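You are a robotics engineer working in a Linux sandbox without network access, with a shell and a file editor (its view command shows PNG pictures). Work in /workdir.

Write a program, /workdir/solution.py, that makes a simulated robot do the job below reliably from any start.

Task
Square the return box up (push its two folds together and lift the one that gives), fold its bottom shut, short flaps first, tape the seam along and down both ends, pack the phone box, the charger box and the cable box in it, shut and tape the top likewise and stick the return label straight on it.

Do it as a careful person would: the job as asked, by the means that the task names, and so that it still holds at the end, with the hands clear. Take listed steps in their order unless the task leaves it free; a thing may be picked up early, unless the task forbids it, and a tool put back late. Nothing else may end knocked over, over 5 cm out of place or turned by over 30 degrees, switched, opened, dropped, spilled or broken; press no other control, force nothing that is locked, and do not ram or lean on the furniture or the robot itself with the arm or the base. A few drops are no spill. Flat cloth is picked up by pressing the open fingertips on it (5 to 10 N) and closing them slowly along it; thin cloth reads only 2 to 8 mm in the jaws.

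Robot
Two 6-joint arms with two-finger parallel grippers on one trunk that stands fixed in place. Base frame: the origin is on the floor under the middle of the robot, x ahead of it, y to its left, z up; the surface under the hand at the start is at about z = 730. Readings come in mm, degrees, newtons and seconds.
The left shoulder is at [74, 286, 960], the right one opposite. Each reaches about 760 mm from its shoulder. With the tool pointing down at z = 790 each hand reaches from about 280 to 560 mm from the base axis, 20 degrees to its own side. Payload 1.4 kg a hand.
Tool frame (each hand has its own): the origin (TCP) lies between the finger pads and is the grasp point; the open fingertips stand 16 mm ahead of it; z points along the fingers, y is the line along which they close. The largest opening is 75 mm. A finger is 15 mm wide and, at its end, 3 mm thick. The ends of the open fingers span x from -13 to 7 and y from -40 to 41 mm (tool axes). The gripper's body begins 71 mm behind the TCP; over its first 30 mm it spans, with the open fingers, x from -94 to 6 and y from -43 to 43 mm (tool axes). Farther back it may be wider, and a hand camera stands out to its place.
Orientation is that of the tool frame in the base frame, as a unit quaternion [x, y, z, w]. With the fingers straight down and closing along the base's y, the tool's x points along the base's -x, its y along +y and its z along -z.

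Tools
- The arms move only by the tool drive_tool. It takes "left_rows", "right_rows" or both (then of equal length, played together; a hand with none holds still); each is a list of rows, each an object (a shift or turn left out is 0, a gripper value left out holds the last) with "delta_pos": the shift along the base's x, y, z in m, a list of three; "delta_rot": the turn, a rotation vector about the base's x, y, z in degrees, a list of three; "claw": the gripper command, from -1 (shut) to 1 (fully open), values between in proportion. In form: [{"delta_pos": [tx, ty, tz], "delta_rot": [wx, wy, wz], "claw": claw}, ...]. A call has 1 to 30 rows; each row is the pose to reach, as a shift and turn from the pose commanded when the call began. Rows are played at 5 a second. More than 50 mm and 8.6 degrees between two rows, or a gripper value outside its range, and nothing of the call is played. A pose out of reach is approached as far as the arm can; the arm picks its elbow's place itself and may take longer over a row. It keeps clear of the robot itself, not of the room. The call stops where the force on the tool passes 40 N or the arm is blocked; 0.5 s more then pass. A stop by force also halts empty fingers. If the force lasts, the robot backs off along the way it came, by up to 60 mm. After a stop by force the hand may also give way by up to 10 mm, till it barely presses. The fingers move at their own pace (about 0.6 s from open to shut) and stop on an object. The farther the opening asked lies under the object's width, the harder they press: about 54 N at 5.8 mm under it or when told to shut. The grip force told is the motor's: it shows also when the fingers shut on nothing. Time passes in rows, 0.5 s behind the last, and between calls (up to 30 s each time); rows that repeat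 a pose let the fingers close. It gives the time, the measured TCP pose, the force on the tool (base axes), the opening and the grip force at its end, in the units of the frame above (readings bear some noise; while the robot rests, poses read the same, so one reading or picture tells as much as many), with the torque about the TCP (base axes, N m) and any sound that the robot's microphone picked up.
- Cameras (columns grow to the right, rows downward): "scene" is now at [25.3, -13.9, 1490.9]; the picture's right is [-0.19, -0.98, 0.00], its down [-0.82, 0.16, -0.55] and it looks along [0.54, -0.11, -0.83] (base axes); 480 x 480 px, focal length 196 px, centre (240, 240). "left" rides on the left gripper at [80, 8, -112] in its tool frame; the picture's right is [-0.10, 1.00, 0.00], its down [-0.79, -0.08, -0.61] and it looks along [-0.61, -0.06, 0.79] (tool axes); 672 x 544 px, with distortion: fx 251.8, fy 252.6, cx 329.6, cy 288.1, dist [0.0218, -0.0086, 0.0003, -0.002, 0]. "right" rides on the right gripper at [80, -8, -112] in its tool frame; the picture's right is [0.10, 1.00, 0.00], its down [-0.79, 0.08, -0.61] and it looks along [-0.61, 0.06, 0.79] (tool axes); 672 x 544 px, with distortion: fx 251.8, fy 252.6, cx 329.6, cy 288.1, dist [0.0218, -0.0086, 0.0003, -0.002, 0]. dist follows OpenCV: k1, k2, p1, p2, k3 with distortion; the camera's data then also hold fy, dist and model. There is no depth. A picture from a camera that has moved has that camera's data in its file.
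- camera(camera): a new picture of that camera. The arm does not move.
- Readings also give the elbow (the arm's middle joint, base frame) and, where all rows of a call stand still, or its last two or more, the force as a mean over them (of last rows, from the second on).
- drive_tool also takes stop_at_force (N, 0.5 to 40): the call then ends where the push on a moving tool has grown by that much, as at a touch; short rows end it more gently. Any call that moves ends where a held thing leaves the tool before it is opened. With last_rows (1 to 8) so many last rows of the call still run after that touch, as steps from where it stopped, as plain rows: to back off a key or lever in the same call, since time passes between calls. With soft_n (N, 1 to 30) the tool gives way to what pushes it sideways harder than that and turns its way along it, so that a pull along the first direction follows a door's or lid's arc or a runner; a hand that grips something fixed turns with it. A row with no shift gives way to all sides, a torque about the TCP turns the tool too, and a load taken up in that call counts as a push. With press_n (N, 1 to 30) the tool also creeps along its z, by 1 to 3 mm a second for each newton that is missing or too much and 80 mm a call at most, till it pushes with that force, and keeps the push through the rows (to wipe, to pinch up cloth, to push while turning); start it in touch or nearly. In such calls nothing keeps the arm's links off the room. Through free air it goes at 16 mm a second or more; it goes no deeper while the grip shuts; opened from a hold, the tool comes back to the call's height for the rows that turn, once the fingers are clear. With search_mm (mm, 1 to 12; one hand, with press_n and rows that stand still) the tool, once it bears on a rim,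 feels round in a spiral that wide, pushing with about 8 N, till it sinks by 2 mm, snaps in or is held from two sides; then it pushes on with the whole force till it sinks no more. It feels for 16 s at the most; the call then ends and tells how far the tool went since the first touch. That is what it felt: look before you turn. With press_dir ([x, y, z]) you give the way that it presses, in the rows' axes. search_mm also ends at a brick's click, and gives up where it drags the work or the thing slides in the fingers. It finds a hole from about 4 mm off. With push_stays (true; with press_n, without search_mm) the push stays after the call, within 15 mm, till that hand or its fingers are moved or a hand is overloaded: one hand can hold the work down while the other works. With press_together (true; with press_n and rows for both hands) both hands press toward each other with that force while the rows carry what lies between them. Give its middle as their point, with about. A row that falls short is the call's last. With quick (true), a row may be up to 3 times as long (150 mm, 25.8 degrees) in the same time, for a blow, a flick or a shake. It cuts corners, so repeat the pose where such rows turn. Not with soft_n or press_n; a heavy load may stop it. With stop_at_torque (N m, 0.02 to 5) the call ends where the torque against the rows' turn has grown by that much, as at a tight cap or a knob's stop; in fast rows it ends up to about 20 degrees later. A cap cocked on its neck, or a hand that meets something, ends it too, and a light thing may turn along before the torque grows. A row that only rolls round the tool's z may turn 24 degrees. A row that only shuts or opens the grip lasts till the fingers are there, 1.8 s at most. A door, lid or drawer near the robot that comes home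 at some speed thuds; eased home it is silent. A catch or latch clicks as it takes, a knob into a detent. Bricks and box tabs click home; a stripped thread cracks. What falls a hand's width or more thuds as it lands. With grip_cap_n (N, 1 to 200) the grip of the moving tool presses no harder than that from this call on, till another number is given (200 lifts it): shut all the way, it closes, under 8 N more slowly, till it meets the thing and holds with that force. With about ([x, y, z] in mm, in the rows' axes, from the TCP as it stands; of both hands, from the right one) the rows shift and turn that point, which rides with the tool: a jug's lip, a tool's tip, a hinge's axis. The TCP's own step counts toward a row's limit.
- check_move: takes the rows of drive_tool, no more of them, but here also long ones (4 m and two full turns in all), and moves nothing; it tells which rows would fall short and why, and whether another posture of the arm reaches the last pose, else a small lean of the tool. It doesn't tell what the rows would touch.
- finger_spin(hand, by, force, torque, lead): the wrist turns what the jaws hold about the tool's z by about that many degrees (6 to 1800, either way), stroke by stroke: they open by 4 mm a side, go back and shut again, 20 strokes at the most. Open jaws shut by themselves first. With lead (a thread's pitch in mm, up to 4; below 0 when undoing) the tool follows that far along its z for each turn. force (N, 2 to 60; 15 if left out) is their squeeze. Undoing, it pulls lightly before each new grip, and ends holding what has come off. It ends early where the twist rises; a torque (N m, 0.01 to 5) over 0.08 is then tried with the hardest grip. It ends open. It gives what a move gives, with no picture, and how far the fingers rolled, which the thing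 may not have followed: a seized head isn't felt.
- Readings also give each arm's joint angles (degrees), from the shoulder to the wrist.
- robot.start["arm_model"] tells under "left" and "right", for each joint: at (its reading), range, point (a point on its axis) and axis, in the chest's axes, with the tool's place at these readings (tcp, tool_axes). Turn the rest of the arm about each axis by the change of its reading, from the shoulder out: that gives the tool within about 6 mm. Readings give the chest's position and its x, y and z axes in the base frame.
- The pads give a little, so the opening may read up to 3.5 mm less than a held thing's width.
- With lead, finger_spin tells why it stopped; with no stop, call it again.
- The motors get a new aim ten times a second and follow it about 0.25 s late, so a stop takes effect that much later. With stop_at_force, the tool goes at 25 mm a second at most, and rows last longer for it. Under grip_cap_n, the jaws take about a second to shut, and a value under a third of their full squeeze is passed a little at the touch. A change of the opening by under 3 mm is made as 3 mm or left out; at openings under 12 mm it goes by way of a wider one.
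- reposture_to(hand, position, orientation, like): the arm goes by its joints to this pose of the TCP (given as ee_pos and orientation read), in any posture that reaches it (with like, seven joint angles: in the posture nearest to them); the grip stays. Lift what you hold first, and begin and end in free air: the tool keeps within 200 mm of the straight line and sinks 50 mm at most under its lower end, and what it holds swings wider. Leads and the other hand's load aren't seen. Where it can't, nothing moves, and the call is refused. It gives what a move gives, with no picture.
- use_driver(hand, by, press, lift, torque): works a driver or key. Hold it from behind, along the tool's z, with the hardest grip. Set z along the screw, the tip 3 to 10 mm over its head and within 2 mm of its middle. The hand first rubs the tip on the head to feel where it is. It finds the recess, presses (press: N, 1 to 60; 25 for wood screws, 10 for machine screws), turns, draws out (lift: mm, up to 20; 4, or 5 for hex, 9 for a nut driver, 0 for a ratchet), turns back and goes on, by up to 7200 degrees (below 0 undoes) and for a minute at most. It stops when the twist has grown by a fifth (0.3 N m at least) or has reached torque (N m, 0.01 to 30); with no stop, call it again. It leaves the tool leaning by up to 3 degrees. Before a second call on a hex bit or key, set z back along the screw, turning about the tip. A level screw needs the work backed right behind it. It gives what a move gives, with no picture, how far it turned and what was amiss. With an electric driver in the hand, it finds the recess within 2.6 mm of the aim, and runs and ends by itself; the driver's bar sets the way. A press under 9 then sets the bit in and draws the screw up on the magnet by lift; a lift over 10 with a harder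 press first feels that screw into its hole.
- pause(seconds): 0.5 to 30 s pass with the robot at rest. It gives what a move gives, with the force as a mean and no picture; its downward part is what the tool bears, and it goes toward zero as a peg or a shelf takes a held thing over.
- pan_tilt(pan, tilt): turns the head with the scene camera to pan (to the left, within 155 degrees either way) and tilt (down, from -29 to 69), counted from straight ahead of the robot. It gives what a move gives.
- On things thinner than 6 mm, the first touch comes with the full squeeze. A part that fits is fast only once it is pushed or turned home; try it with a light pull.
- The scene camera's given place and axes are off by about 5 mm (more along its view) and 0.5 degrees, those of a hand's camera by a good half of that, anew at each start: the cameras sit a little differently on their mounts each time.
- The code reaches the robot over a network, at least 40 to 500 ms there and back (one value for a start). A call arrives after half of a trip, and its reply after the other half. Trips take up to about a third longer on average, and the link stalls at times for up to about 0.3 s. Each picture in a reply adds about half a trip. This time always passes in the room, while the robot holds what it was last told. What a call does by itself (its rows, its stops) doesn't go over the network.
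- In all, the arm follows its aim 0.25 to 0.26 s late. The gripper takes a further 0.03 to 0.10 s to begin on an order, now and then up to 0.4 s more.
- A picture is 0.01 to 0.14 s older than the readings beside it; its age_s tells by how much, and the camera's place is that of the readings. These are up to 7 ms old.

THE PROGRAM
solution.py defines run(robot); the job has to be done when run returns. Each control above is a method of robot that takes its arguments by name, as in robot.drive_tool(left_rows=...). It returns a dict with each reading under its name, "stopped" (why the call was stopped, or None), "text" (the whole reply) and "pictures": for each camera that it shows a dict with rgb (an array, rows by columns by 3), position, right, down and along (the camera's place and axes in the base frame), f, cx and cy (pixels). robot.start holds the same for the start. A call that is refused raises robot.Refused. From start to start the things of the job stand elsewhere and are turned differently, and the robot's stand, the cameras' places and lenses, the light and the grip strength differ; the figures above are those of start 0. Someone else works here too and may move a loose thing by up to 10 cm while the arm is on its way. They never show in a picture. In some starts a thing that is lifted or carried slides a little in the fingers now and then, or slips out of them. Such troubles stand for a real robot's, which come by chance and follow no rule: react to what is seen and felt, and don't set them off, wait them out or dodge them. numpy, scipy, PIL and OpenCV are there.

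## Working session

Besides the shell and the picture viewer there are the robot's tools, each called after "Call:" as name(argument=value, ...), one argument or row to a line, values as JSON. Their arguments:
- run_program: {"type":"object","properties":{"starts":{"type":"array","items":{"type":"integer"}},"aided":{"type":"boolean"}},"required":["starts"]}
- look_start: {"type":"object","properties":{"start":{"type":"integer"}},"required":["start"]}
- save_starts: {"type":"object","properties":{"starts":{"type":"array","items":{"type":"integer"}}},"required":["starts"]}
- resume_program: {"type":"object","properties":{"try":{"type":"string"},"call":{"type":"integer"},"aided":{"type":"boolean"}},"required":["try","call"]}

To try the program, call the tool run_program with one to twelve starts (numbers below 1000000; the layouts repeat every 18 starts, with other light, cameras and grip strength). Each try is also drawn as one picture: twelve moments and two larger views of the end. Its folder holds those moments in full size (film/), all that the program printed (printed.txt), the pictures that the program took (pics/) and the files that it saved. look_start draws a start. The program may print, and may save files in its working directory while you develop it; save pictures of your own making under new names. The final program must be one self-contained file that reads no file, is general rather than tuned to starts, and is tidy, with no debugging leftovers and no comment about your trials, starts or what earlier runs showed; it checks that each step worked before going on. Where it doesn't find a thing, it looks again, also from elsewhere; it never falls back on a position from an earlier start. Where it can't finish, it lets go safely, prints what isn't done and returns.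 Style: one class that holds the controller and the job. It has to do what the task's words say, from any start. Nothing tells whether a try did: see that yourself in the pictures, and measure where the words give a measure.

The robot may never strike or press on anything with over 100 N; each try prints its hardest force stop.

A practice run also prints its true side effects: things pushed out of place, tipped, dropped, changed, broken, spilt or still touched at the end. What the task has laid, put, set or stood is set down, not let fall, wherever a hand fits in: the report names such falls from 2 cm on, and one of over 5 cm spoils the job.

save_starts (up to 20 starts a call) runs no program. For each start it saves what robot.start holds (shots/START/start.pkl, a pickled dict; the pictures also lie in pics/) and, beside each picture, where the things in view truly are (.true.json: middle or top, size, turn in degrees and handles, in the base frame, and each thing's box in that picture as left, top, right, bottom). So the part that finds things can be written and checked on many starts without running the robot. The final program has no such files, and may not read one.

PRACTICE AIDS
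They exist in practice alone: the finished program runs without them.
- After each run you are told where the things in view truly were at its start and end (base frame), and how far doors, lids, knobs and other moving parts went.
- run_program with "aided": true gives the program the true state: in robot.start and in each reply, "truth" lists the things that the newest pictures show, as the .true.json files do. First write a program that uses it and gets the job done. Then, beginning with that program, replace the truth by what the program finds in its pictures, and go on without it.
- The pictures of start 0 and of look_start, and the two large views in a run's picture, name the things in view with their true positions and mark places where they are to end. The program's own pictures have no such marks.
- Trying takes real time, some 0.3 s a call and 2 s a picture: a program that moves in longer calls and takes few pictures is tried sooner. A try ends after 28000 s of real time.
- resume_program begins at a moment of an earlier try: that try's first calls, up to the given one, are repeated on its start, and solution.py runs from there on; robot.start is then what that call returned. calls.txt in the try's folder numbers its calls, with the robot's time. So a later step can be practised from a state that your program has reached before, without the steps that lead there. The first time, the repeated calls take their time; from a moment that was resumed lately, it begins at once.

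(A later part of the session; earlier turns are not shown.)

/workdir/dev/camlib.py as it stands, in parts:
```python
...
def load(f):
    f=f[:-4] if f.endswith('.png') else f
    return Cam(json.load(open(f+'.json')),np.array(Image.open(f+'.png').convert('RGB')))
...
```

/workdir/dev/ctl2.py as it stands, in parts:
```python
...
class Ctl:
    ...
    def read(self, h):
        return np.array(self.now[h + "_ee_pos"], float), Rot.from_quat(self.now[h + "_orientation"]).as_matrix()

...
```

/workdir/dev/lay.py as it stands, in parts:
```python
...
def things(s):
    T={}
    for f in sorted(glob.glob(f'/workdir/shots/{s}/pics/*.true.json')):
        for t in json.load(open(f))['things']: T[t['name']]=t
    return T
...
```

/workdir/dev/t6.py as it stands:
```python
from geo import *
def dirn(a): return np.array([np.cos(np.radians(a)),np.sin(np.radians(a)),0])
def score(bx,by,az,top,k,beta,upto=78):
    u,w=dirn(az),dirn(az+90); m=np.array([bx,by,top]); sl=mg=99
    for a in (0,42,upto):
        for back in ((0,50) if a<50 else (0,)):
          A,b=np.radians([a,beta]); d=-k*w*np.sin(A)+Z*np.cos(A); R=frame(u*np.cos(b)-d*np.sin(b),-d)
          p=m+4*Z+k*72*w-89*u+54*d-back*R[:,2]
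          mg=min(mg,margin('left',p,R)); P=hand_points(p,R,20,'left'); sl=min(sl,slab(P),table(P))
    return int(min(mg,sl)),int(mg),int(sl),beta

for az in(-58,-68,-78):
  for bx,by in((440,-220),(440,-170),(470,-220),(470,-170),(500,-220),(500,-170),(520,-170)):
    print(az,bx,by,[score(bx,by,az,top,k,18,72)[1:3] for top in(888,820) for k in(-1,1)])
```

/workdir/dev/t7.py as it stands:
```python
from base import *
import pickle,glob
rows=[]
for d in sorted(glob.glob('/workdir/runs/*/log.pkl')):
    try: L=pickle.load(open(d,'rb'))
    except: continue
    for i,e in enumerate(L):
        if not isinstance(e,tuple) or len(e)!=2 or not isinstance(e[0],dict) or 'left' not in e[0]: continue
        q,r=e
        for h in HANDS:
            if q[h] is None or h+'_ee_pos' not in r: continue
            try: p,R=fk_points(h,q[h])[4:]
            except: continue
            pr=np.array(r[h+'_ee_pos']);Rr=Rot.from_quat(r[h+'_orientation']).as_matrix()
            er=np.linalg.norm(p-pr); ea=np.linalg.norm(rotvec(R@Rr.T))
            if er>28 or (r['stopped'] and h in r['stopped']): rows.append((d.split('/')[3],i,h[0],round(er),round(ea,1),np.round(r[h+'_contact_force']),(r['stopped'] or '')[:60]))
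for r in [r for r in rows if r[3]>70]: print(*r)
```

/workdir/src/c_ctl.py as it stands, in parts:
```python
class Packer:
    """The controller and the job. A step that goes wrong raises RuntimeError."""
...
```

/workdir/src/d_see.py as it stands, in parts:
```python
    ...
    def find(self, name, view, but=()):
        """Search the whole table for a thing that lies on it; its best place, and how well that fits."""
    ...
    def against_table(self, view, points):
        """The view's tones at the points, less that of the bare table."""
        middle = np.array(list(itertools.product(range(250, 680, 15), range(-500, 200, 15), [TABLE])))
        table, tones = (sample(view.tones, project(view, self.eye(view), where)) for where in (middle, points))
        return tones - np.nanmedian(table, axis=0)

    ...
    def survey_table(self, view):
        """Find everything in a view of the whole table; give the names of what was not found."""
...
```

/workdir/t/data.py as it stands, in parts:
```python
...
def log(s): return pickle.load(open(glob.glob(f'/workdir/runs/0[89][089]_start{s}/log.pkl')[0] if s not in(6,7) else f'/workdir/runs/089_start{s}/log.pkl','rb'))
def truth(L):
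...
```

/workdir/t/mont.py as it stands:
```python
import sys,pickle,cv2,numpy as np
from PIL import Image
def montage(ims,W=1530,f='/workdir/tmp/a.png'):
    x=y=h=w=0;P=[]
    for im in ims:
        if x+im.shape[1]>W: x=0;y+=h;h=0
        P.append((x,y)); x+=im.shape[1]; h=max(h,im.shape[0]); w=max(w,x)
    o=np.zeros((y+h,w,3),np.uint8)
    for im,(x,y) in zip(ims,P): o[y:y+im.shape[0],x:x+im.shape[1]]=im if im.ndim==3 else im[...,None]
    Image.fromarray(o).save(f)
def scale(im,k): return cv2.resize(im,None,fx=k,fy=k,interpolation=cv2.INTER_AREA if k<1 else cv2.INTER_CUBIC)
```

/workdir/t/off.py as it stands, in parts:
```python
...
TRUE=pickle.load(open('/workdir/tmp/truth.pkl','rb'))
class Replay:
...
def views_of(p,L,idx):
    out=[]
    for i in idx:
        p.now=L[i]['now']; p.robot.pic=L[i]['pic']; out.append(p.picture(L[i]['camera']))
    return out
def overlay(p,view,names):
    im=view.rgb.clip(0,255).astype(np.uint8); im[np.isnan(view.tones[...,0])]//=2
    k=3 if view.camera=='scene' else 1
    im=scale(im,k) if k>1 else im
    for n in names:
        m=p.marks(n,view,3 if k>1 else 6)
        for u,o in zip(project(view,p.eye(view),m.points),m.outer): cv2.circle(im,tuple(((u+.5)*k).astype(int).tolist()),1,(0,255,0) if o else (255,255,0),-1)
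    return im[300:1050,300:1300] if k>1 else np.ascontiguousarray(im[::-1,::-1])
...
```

```bash
cd /workdir; sed -n 170,260p dev/ctl2.py; tail -n 30 dev/e4[0-6].py | cut -c1-220 | tail -150
```

```text
        return self.go(h, self.aim[h][0] + d, **kw)

    def both(self, L, R, claw=None, step=40.0, turn=7.0, n=1, about=np.zeros(3), **kw):
        n = max(len(self.line(self.aim[h], *t, step=step, turn=turn, n=n)) for h, t in zip(HANDS, (L, R)))
        return self.play({h: self.line(self.aim[h], *t, claw, step, turn, n, about) for h, t in zip(HANDS, (L, R))}, **kw)

    def swing(self, h, p, R, claw=None, step=42.0):
        return self.play({h: self.arc(h, self.aim[h], np.asarray(p, float), R, claw, step)})

    def grip(self, h, claw, n=4, **kw):
        return self.play({h: [self.aim[h] + (claw,)] * n}, **kw)

    def show(self, tag, hands=HANDS, point=TIP):
        for h in hands:
            p, R = self.pose(h)
            a = self.aim[h]
            print(tag, h[0], (p + R @ point).round(0), "err", (p + R @ point - a[0] - a[1] @ point).round(0), "F", self.felt(h, point).round(1), "w", self.now[h + "_gripper_width"])

    def look_pose(self, h, cam, target, up=Z, off=20):
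        R = frame(np.array(target, float) - cam, -np.asarray(up, float)) @ rot(Y, off)
        return np.array(cam, float) - R @ [80, 8 if h == "left" else -8, -112], R

    def snap(self, name):
        r = self.robot.camera(camera=name)
        self.calls += 1
        self.note(r)
        return r

    def state(self, tag="", cam="scene"):
        old, self.T = self.T, {}
        self.snap(cam)
        g = lambda n: "%s" % int(self.T[n]["now"]) if n in self.T else "?"
        b = self.T.get("inside", {})
        f = self.T.get("return box", {})
        print(tag, "#%d" % self.calls, "in", b.get("top"), b.get("yaw"), "front", f.get("centre"), f.get("yaw"), f.get("tilt"), "walls", g("left wall"), g("back wall"), g("right wall"),
              "bot lrfb", *[g(s + " bottom flap") for s in ("left", "right", "front", "back")], "top", *[g(s + " top flap") for s in ("left", "right", "front", "back")])
        self.T = {**old, **self.T}

    def park(self, h):
        s = 1 if h == "left" else -1
        p = np.array([300, 380 * s, 1000.0])
        self.swing(h, p, radial(h, p, 170))

    def best(self, h, p, z, xs):
        """the roll with the most room"""
        return max((frame(z, x) for x in xs), key=lambda R: margin(h, *at(p, R)))


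def run(robot):
    c = Ctl(robot, START, RESUME)
    try:
        go(c, robot)
    except RuntimeError as e:
        if type(robot).__name__ == "Fake": raise
        import traceback
        print("ERR", e, [f.lineno for f in traceback.extract_tb(e.__traceback__)])
    finally:
        c.dump()
        c.go("right", *holdshorts(c, m, u, w, 100), step=25)
        c.park("right")
    longs2(c, m, u, w, -1, (487, -210), -64, between=leave)
    m, u, w = standing(c)
    longs2(c, m, u, w, 1, (452, -165), -56)
    m, u, w = standing(c)
    c.mark("creased")
    takegun(c, 12)
    if c.now["right_gripper_width"] < 10 and not fake: return
    c.swing("right", *gunat(c, m + 160 * u + 50 * Z, -20, -u))
    c.go("right", *gunat(c, m + 160 * u - 20 * Z, -20, -u))
    holdlongs(c, m, u, w, 13)
    m, u, w = standing(c); guntruth(c)
    c.mark("ready")
    tape(c, m, u, w, 0)
    c.mark("half")
    tape(c, m, u, w, 1)
    c.mark("edge")
    tape(c, m, u, w, 2)
    c.mark("cut")
    c.loads["left"] = []
    c.grip("left", None, 4)
    c.by("left", 50 * Z - 20 * u)
    c.go("right", *gunat(c, m + 100 * u + 90 * Z, 0, -u))
    putgun(c, np.array([399, -473, 759.0]), rot(Z, 49))
    c.park("right")
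    c.park("left")
    m, u, w = standing(c)
    c.mark("taped")

==> dev/e42.py <==
START, RESUME = 7, ("080_start7", "creased")

def go(c, robot):
    fake = type(robot).__name__ == "Fake"
    if fake: c.mem["expect"], c.mem["expect_u"] = np.array([454, -166, 820.]), dirn(-56)
    m, u, w = standing(c)
    takegun(c, 12)
    if c.now["right_gripper_width"] < 10 and not fake: return
    c.swing("right", *gunat(c, m + 160 * u + 50 * Z, -20, -u))
    c.go("right", *gunat(c, m + 160 * u - 20 * Z, -20, -u))
    holdlongs(c, m, u, w, 10.3)
    m, u, w = standing(c); guntruth(c)
    c.mark("ready")
    tape(c, m, u, w, 0)
    c.mark("half")
    tape(c, m, u, w, 1)
    c.mark("edge")
    tape(c, m, u, w, 2)
    c.mark("cut")
    c.loads["left"] = []
    c.grip("left", None, 4)
    c.by("left", 50 * Z - 20 * u)
    c.go("right", *gunat(c, m + 100 * u + 90 * Z, 0, -u))
    putgun(c, np.array([399, -473, 759.0]), rot(Z, 49))
    c.park("right")
    c.park("left")
    m, u, w = standing(c)
    c.mark("taped")

==> dev/e43.py <==
START, RESUME = 7, ("082_start7", "taped")

def go(c, robot):
    fake = type(robot).__name__ == "Fake"
    if fake: c.mem["expect"], c.mem["expect_u"] = np.array([454, -166, 820.]), dirn(-56)
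    m, u, w = standing(c)
    peek(c, "left", m - 240 * u + 90 * Z, m - 95 * u - 40 * Z); c.snap("left")
    peek(c, "right", m + 200 * u - 70 * w + 110 * Z, m + 95 * u - 40 * Z); c.snap("right")
    c.park("right")
    L = np.array(c.T["return label"]["centre"])
    peek(c, "left", L + [-190, 60, 100], L); c.snap("left")
    peek(c, "left", L + [-120, 170, 60], L + [-40, 0, 0]); c.snap("left")

==> dev/e44.py <==
START, RESUME = 7, ("082_start7", "ready")

def go(c, robot):
    fake = type(robot).__name__ == "Fake"
    if fake: c.mem["expect"], c.mem["expect_u"] = np.array([454, -166, 820.]), dirn(-56)
    m, u, w = standing(c)
    m = m - 6 * w
    roll(c, m, u, -135, -60, -20, step=25)
    roll(c, m, u, -113, -66, -20, step=5)
    roll(c, m, u, -112, -66, -20, (-4.5, 0), n=6); rshow(c, m, u, "press")
    for z in range(-62, -15, 5):
        roll(c, m, u, -112, z, -20, (-4.5, -1.5)); rshow(c, m, u, "up")
    roll(c, m, u, -125, -18, -20, n=4); rshow(c, m, u, "off")
    roll(c, m, u, -150, -10, -20, n=4); rshow(c, m, u, "off")
    roll(c, m, u, -190, 10, -20, n=4); rshow(c, m, u, "off")
    putgun(c, np.array([399, -473, 759.0]), rot(Z, 49))
    c.park("right")
    peek(c, "right", m + 200 * u - 70 * w + 110 * Z, m + 95 * u - 40 * Z); c.snap("right")

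==> dev/e45.py <==
START, RESUME = 7, ("082_start7", "taped")

def go(c, robot):
    fake = type(robot).__name__ == "Fake"
    if fake: c.mem["expect"], c.mem["expect_u"] = np.array([454, -166, 820.]), dirn(-56)
    m, u, w = standing(c)
    shove(c, m, u, (430, -260), -60)
    t = c.T["return label"]
    L, d = np.array(t["centre"], float), dirn(t["yaw"] + 90)
    peek(c, "right", L + [-70, -290, 130], L - 70 * d)
    m, u, w = standing(c)
    h = "left"
    R = labeltool(d, 10, 1)
    e = L - 57 * d
    c.swing(h, *at(e - 50 * d + 60 * Z, R), -0.4)
    c.go(h, *at(e - 25 * d, R), step=20); c.settle(h, 1); c.show("before", [h])
    c.mark("before")
    c.go(h, *at(e + 18 * d - 1 * Z, R), step=8); c.show("in", [h]); c.snap("right"); c.snap("left"); labelshow(c, "in")
    c.grip(h, -1, 5, grip_cap_n=200); c.snap("right"); labelshow(c, "shut")
    for k, (a, z) in enumerate(((-5, 10), (-30, 20), (-70, 25), (-100, 35), (-100, 80))):
        c.go(h, *at(e + (18 + a) * d + z * Z, R), step=8); c.snap("right"); labelshow(c, "pull%d" % k)
    c.snap("left")
    c.mark("label")

==> dev/e46.py <==
    fake = type(robot).__name__ == "Fake"
    if fake: c.mem["expect"], c.mem["expect_u"] = np.array([437, -238, 820.]), dirn(-46)
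    h = "left"
    c.park("right")
    m, u, w = standing(c)
    shove(c, m, u, (485, -235), -75)
    c.park("right")
    m, u, w = standing(c)
    top = m + 6 * Z
    def lab(tag):
        c.snap("right")
        t = c.T["return label"]
        print(tag, (np.array([u, w, Z]) @ (np.array(t["centre"]) - top)).round(0), "yaw", t["yaw"] + 90 - np.degrees(np.arctan2(u[1], u[0])).round(), "tilt", t["tilt"], t["foot_top_z"], "F", c.felt(h).round(1), c.now["le
    P = lambda a, z, pitch: at(top + a * u + z * Z, labeltool(u, pitch, 1))
    peek(c, "right", top + 130 * u - 150 * w + 130 * Z, top)
    c.go(h, *P(-55, 90, 8)); c.settle(h, 1); lab("over")
    for a, z, pitch in ((-45, 45, 8), (-45, 33, 8), (-49, 22, 14), (-52, 12, 21), (-53, 5, 26)):
        c.go(h, *P(a, z, pitch), step=5, turn=3, about=TIP); lab("z%d" % z)
    c.mark("laid")
    R = frame(-Z - 0.15 * u + 0.2 * w, -w)
    press = lambda a, z, b=0: at(top + a * u + b * w + z * Z, R)
    c.swing("right", *press(25, 60), -1)
    c.go("right", *press(25, 4), step=15)
    c.loads["right"] = [(TIP, 5 * Z)]
    c.go("right", *press(25, 0), n=4); lab("pressed")
    c.go(h, *P(-53, 11, 26), -0.65, n=4); lab("open")
    for a, z in ((-63, 12), (-75, 14), (-95, 18), (-130, 40)):
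        c.go(h, *P(a, z, 26), step=5); lab("back%d" % a)
    c.snap(h)
    c.mark("free")
```

```bash
cd /workdir; python3 - <<'E'
import pickle,numpy as np
np.set_printoptions(suppress=True,linewidth=220,precision=0)
T=pickle.load(open('tmp/truth.pkl','rb'))
for s in range(18):
    print(s,*['%s %s'%(k[:3],T[s][k]) for k in ('box','gun','phone','charger','cable','label','leaflet') if k in T[s]])
E
cat solution.py | tail -40; cat t/data.py
```

```text
0 box [ 536. -362.  -90.] gun [ 519. -645.    6.] pho [428. 156. 108.] cha [ 393. -133.    3.] cab [475.  35.  -9.] lab [695. -27. -95.] lea [ 806. -387.  -86.]
1 box [ 321. -227. -122.] gun [ 462. -545.  -10.] pho [ 478.   89. -159.] cha [ 328.   98. -152.] cab [525. 236.  -3.] lab [622.  25. -89.] lea [ 763. -352.  -89.]
2 box [ 329.  -70. -125.] gun [ 539. -512.   33.] pho [ 421.  278. -112.] cha [587. -27. -16.] cab [544. 250. -77.] lab [682.  88. -92.] lea [ 827. -255.  -89.]
3 box [ 483. -280. -119.] gun [ 503. -582.  -13.] pho [564. 112. -26.] cha [ 406.  -47. -159.] cab [563. -55.  -8.] lab [701. -34. -94.] lea [ 799. -345.  -86.]
4 box [ 351. -142.  -82.] gun [ 473. -407.    5.] pho [506. 110.  86.] cha [ 549. -111.  -92.] cab [376. 122. -51.] lab [632. 188. -57.] lea [ 768. -137.  -85.]
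5 box [ 516. -327.  -72.] gun [ 530. -660.   28.] pho [ 298. -109.   94.] cha [418. -69. -60.] cab [571. -59. -82.] lab [655. -45. -90.] lea [ 797. -380.  -90.]
6 box [ 411. -271.  -94.] gun [ 536. -565.   26.] pho [638. 191. -12.] cha [382.  44. 104.] cab [536. -25.  -6.] lab [661.  28. -90.] lea [ 797. -280.  -90.]
7 box [ 485. -278. -106.] gun [ 504. -579.   -5.] pho [645. 193. 156.] cha [359.  53. -37.] cab [ 525.   16. -146.] lab [647.  22. -92.] lea [ 776. -274.  -89.]
8 box [ 534. -296. -109.] gun [ 528. -596.   -8.] pho [513. 165. 123.] cha [379. -84. 116.] cab [503.   0. -99.] lab [ 650.   -8. -107.] lea [ 797. -330.  -90.]
9 box [ 474. -200.  -95.] gun [ 526. -542.    5.] pho [460. 148.   1.] cha [629. 312. -69.] cab [613.  15.   1.] lab [ 598.  151. -103.] lea [ 843. -152.  -91.]
10 box [ 348. -335. -122.] pho [496. 140. -58.] cha [ 420.  -50. -134.] cab [717.  56. 158.] lab [ 626.  -78. -107.] lea [ 839. -373.  -90.]
11 box [ 447. -229.  -98.] gun [ 507. -592.   -2.] pho [369. 164. -58.] cha [ 367.   25. -164.] cab [557.  23.   1.] lab [681.   8. -88.] lea [ 778. -292.  -88.]
12 box [ 515. -313. -103.] gun [ 545. -623.    9.] pho [406. 109. 163.] cha [ 324. -121.   32.] cab [449. -18.  35.] lab [642.  12. -65.] lea [ 769. -293.  -89.]
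13 box [ 408. -272. -116.] gun [ 467. -580.  -14.] pho [330.  81.  86.] cha [511.  97.  78.] cab [626. 123. 175.] lab [676.  16. -96.] lea [ 770. -379.  -90.]
14 box [ 494. -273.  -77.] gun [ 508. -627.   20.] pho [526. 166. 179.] cha [485.  54.  13.] cab [ 318.  -13. -121.] lab [625. -10. -90.] lea [ 827. -315.  -92.]
15 box [ 450. -277. -172.] gun [ 502. -595.   35.] pho [358. 136.  39.] cha [ 371.  -51. -147.] cab [502. -25. -99.] lab [607.  43. -82.] lea [ 795. -344.  -90.]
16 box [ 381. -235. -113.] gun [ 514. -455.   24.] pho [578. 235. 169.] cha [325.  37.  95.] cab [493.  99. -61.] lab [649.  60. -87.] lea [ 797. -230.  -90.]
17 box [ 445. -299. -138.] gun [ 429. -562.   -5.] pho [686. 121. 141.] cha [473. 154. -66.] cab [412. -73. -89.] lab [660. -27. -92.] lea [ 766. -350.  -91.]

    def park(self, *hands):
        for hand in hands or HANDS:
            if np.abs(self.joints(hand) - PARK).max() > 4:
                self.travel(hand, Spot(*tool_pose(hand, PARK), TCP))


import pickle
VIEWS = [[14, 14, 93, 24, 70, -74], [48, 21, 74, 70, 114, 82], [-13, 37, 85, 67, 41, 34], [63, 5, 113, 70, 126, -84], [-15, 21, 81, 17, 50, -82], [62, -6, 131, 9, 134, 83],
         [-7, 29, 95, 70, 50, 73], [64, 16, 90, 72, 118, -40], [8, 38, 57, 72, 47, 10], [14, 24, 92, 60, 90, 14], [40, 20, 105, 20, 80, -40], [27, 35, 115, -40, 90, -80]]


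class Dev(Packer):
    def bulk(self, name, state):
        return [block((500, 0, 730), (2000, 3000, 170)), block((820, 0, 900), (280, 2000, 230))]


def run(robot):
    p = Dev(robot)
    p.things["all"] = 0
    log = []
    def snap(name):
        r = robot.camera(camera=name)
        pic = dict(r["pictures"][name])
        log.append(dict(camera=name, pic=pic, truth=r.get("truth"), now={k: v for k, v in p.now.items() if k not in ("pictures", "truth")},
                        keys=list(r), cmd={h: joints_for(h, *p.command[h]) for h in HANDS}))
    p.rebase()
    p.park()
    p.now = robot.pan_tilt(pan=-12, tilt=58)
    snap("scene")
    for h in HANDS:
        for i in (4, 0, 8, 2, 6, 9, 1, 5, 7, 3, 10, 11):
            p.travel(h, Spot(*tool_pose(h, np.array(VIEWS[i], float)), TCP, 0 if i in (9, 10) else 75))
            p.grip(h, p.opening[h]) if i in (9, 1, 10, 11) else None
            snap(h)
            log[-1]["view"] = i
        p.park(h)
    snap("scene")
    pickle.dump(log, open("log.pkl", "wb"))
    print(p.now["time"], log[0]["keys"])
import pickle,glob,json,numpy as np,sys
sys.path.insert(0,'/workdir/dev')
from lay import carton
def log(s): return pickle.load(open(glob.glob(f'/workdir/runs/0[89][089]_start{s}/log.pkl')[0] if s not in(6,7) else f'/workdir/runs/089_start{s}/log.pkl','rb'))
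def truth(L):
    T={}
    for l in L:
        for t in l['truth']: T[t['name']]=t
    c,yaw=carton(T)
    out={'box':np.r_[c,yaw]}
    for k,n in dict(phone='phone box',charger='charger box',cable='cable box',label='return label',feeder='label feeder',gun='red tape gun',leaflet='box leaflet').items():
        if n in T: out[k]=np.r_[T[n]['centre'][:2],T[n]['yaw']]
    return out,T
if __name__=='__main__':
    A={}
    for s in range(18):
        t,T=truth(log(s)); A[s]=t
        print(s,*['%s %s'%(k,t[k].round().astype(int).tolist()) for k in('box','gun','feeder','leaflet') if k in t])
    pickle.dump(A,open('/workdir/tmp/truth.pkl','wb'))
    for n in T:
        if 'return box' not in n: print({k:v for k,v in T[n].items() if k!='box'})
```

```bash
cd /workdir; grep -n "tipup(\|pivot(\|dragbox(\|pack(\|square(\|turngun(" dev/e2[5-9].py dev/e3*.py dev/e4*.py | cut -c1-200; cat t/t7.py; cat t/t6.py
```

```text
dev/e27.py:6:    turngun(c, (380, -520), 50)
dev/e27.py:11:    tipup(c, m, K, (455, -170), -54 - az, verbose=False)
dev/e36.py:5:    pivot(c, m, u, w, (480, -120), -75)
dev/e38.py:8:    tipup(c, m, K, (380, 20), -125 - az, deep=50, skew=22)
dev/e39.py:27:        pack(c, name, m, u, w)
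dev/e4.py:54:    square(c)
dev/e4.py:56:def square(c):
dev/e40.py:9:                pack(c, name, m, u, w); break
dev/e41.py:8:    dragbox(c, m, u, (485, -210), -64)
exec(open('off.py').read())
for s in range(18):
    L=log(s); p=Packer(Replay(L)); p.fits={}; v,=views_of(p,L,[0 if s%2 else -1]); p.survey_table(v)
    p.things['x']=0; del p.things['x']; p.things['cable']=p.things['phone']+0; ITEMS['cable']=ITEMS['phone']+10; second=p.find('phone',v)[1]; ITEMS['cable']=np.array([85,46,26.])
    print(s,'%.2f %.2f'%(p.fits['phone'],second),int(np.abs(p.things['phone'][:2]-TRUE[s]['phone'][:2]).max()),end=' | ')
exec(open('off.py').read())
GAUGE,NUDGE=eval(sys.argv[1]); E=[];G=[]
for s in eval(sys.argv[3]):
    L=log(s); p=Packer(Replay(L)); p.fits={}; t0=time.time(); GAUGE,NUDGE=eval(sys.argv[1])
    idx=[i for i,l in enumerate(L[:25]) if not i or l['view'] in eval(sys.argv[2])]
    V=views_of(p,L,idx); p.survey_table(V[0]); t=p.calibrate(V); T=sum(t.values())
    e={n:np.r_[(p.things[n][:2]-TRUE[s][n][:2]),wrap(p.things[n][2]-TRUE[s][n][2],180)] for n in ('phone','charger','cable','label','box')}
    G.append(e['box'])
    if max(np.abs(v[:2]-e['box'][:2]).max() for v in e.values())>25: print(s,'bad',e)
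    W=views_of(p,L,[i for i,l in enumerate(L[:25]) if i and l['view'] in (9,10,11)]); NUDGE=[6,1.5]
    before=[p.eye(w) for w in W]
    t=sum(p.fit(W,{n:[1e-3]*len(p.things[n]) for n in e},(7,5,3,2,2)).values())
    for w,b,tt in zip(W,before,t):
        a=p.eye(w); tip=(TIP-w.position)@w.axes
        if tt[0]>70: E.append(a[0]+a[1]@tip-b[0]-b[1]@tip)
E=np.array(E)
print(sys.argv[1:3],len(E),'tip rms',np.sqrt((E**2).mean(0)),'mean',E.mean(0),'max',np.abs(E).max(0),'gauge',np.sqrt((np.array(G)**2).mean(0)))
```

```bash
cd /workdir; cat dev/e27.py dev/e38.py dev/e39.py dev/e41.py | cut -c1-170 | head -80; cd t; cat > t10.py <<'E'
exec(open('off.py').read())
ims=[]
for s in (11,12,16):
    L=log(s); p=Packer(Replay(L)); p.fits={}; v,=views_of(p,L,[0 if s%2 else -1]); p.survey_table(v)
    print(s,p.things['phone'],TRUE[s]['phone'],p.fits['phone'])
    im=overlay(p,v,list(p.things))
    ims.append(scale(im,.5))
    t=np.nan_to_num(np.clip(p.against_table(v,GRID+760*Z)@COLOURS['phone'],-1,1))[::-1,::-1]
    ims.append(scale(((t+1)*127).astype(np.uint8),1.7))
montage(ims,1250)
E
python3 t10.py
```

```text
START, RESUME = 7, ("019_start7", "squared")

def go(c, robot):
    c.park("left"); c.park("right")
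    turngun(c, (380, -520), 50)
    c.park("right")
    m, K = level(*boxpose(c, "start"))
    if type(robot).__name__ == "Fake": m, K = np.array([392, -27, 804.]), np.column_stack([-Y, X, Z])
    az = np.degrees(np.arctan2(K[1, 0], K[0, 0]))
    tipup(c, m, K, (455, -170), -54 - az, verbose=False)
    c.mark("standing")
    m, u, w = standing(c)
    if type(robot).__name__ == "Fake": m, u, w = np.array([455, -170, 888.]), dirn(-54), dirn(36)
    shorts2(c, m, u, w)
    c.mark("shorts")
    if type(robot).__name__ != "Fake": m, u, w = standing(c)
    longs2(c, m, u, w)
    c.park("right")
    boxpose(c, "creased")
    c.mark("creased")
START, RESUME = 7, ("074_start7", "lying")

def go(c, robot):
    m, K = level(*boxpose(c))
    c.go("left", c.aim["left"][0] + [0, 60, 80]); c.park("left")
    c.by("right", 60 * Z)
    az = np.degrees(np.arctan2(K[1, 0], K[0, 0]))
    tipup(c, m, K, (380, 20), -125 - az, deep=50, skew=22)
    c.mark("upright")
    m, u, w = standing(c) if type(robot).__name__ != "Fake" else (np.array([380, 20, 820.]), dirn(-125), dirn(-35))
    for name in ("charger box", "cable box"):
        pass
    c.T["phone box"] = dict(c.T["phone box"])
START, RESUME = 7, ("075_start7", "upright")

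def carry(c, h, name, to, yaw):
    t = c.T[name]
    p = np.array(t["centre"]); p[2] = 752
    R = max((frame(-Z, s * dirn(t["yaw"])) @ rot(Y, k * (35 if name == "phone box" else 15)) for s in (1, -1) for k in (1, -1)), key=lambda R: margin(h, p + 60 * Z, R))
    c.swing(h, p + 60 * Z, R, 1)
    c.go(h, p, step=25)
    c.grip(h, -1, 6, grip_cap_n=20); c.show(name, [h])
    c.go(h, p + 50 * Z)
    q = np.array([*to, 753])
    R2 = max((rot(Z, yaw - t["yaw"] + k) @ R for k in (0, 180)), key=lambda R: margin(h, q + 50 * Z, R))
    c.swing(h, q + 50 * Z, R2)
    c.go(h, q, step=15)
    c.grip(h, 1)
    c.go(h, q + 100 * Z)
    c.T[name] = dict(c.T[name], centre=[*to, 745], yaw=yaw)

def go(c, robot):
    fake = type(robot).__name__ == "Fake"
    carry(c, "left", "phone box", (440, 205), 75)
    carry(c, "left", "charger box", (360, 300), 80)
    c.park("left")
    m, u, w = standing(c) if not fake else (np.array([380, 20, 820.]), dirn(-125), dirn(-35))
    c.mark("parked")
    for name in ("phone box", "charger box", "cable box"):
        pack(c, name, m, u, w)
        c.mark(name)
START, RESUME = 7, ("076_start7", "phone box")

def go(c, robot):
    fake = type(robot).__name__ == "Fake"
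    if fake: c.mem["expect"], c.mem["expect_u"] = np.array([352, -37, 820.]), dirn(-125)
    c.park('left')
    m, u, w = standing(c)
    dragbox(c, m, u, (485, -210), -64)
    m, u, w = standing(c)
    c.mark("dragged")
    shorts2(c, m, u, w, end="top")
    c.mark("shorts")
    m, u, w = standing(c)
    def leave():
        c.loads["right"] = []
        c.go("right", *holdshorts(c, m, u, w, 100), step=25)
        c.park("right")
    longs2(c, m, u, w, -1, (487, -210), -64, between=leave)
11 [ 261.  334. -176.] [369. 164. -58.] 0.5387095348445647
12 [ 261.  270. -180.] [406. 109. 163.] 0.5180077346728622
16 [ 256.  362. -176.] [578. 235. 169.] 0.5658845249508659
```

View /workdir/tmp/a.png

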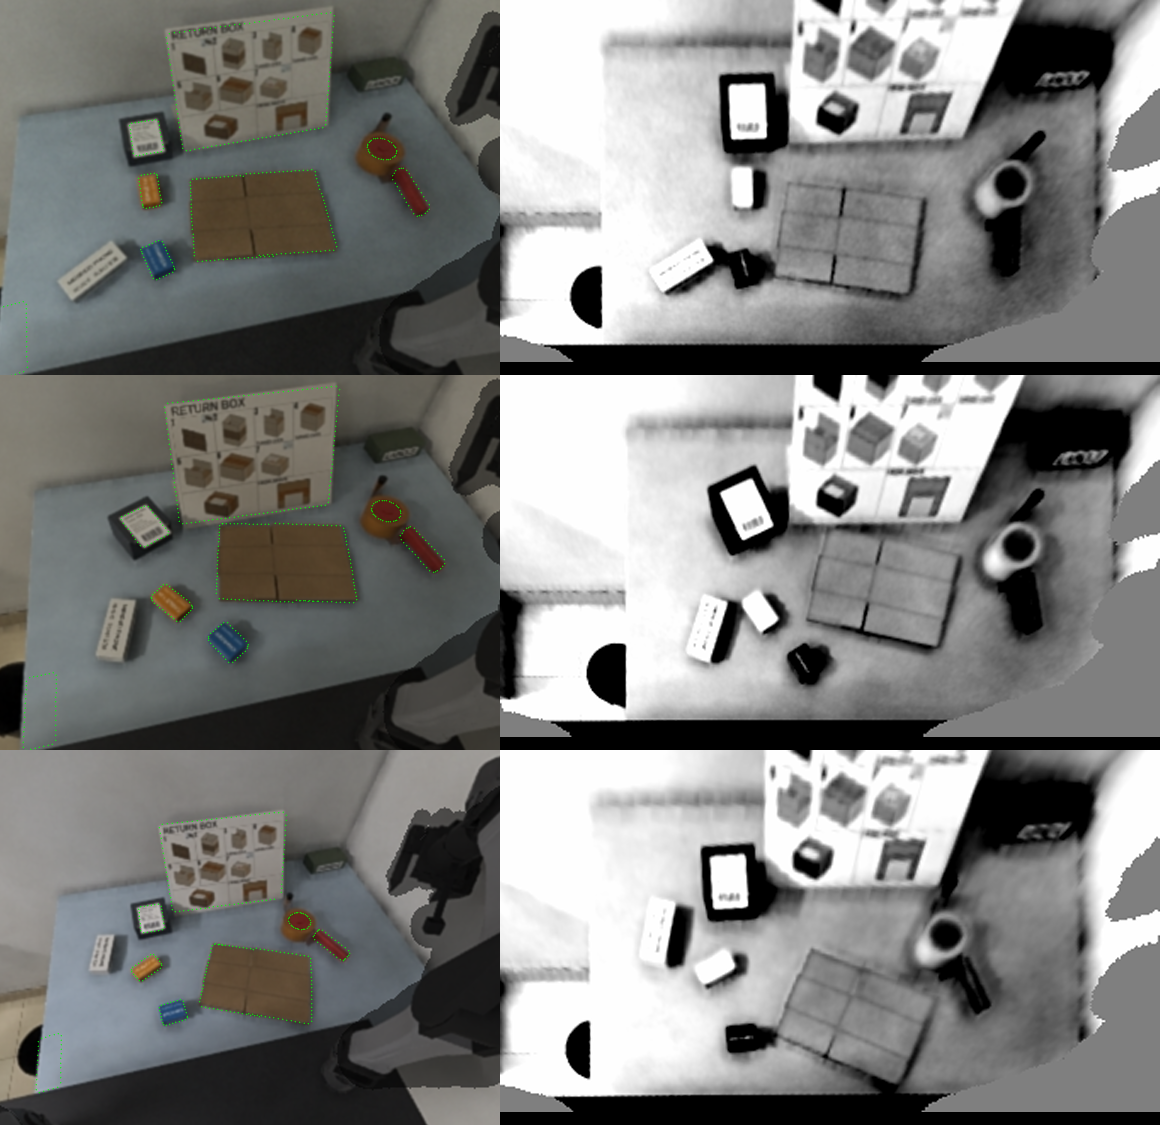

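```bash
cd /workdir/t; cat > t7.py <<'E'
exec(open('off.py').read())
P=[]
for s in range(18):
    L=log(s); p=Packer(Replay(L)); p.fits={}; v,=views_of(p,L,[0 if s%2 else -1]); p.survey_table(v); P.append((p,v))
for col in ((3,-3,1.2),(4,-4,0.6),(4,-4,0)):
  COLOURS['phone']=col; print(col)
  for s,(p,v) in enumerate(P):
    p.things.pop('phone',0); st,f=p.find('phone',v); keep=p.things['cable']
    p.things['phone']=st; ITEMS['x']=ITEMS['phone']+10; p.things['x']=st; second=p.find('phone',v)[1]; del p.things['x'],ITEMS['x']
    print(s,'%.2f %.2f'%(f,second),int(np.abs(st[:2]-TRUE[s]['phone'][:2]).max()),end=' | ')
  print()
E
python3 t7.py
```

```text
(3, -3, 1.2)
0 0.74 0.19 10 | 1 0.80 0.13 5 | 2 0.86 0.15 9 | 3 0.75 0.17 6 | 4 0.83 0.26 8 | 5 0.80 0.15 7 | 6 0.77 0.11 12 | 7 0.78 0.13 15 | 8 0.79 0.19 13 | 9 0.81 0.28 2 | 10 0.80 0.14 6 | 11 0.79 0.24 10 | 12 0.78 0.22 5 | 13 0.79 0.21 3 | 14 0.77 0.16 4 | 15 0.78 0.18 4 | 16 0.71 0.27 5 | 17 0.77 0.21 12 | 
(4, -4, 0.6)
0 0.77 0.44 10 | 1 0.80 0.44 5 | 2 0.89 0.45 5 | 3 0.77 0.40 6 | 4 0.85 0.44 4 | 5 0.82 0.52 7 | 6 0.79 0.40 12 | 7 0.83 0.40 15 | 8 0.86 0.46 13 | 9 0.86 0.37 2 | 10 0.83 0.45 10 | 11 0.88 0.45 10 | 12 0.84 0.50 5 | 13 0.87 0.35 3 | 14 0.83 0.47 4 | 15 0.86 0.51 8 | 16 0.78 0.46 8 | 17 0.82 0.37 12 | 
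(4, -4, 0)
0 0.68 0.68 14 | 1 0.77 0.68 799 | 2 0.77 0.69 5 | 3 0.68 0.66 866 | 4 0.69 0.64 736 | 5 0.71 0.69 7 | 6 0.67 0.65 929 | 7 0.70 0.68 19 | 8 0.73 0.68 13 | 9 0.91 0.47 2 | 10 0.69 0.67 10 | 11 0.68 0.68 886 | 12 0.72 0.67 867 | 13 0.73 0.66 3 | 14 0.70 0.68 4 | 15 0.71 0.71 890 | 16 0.67 0.63 909 | 17 0.68 0.65 8 | 
```

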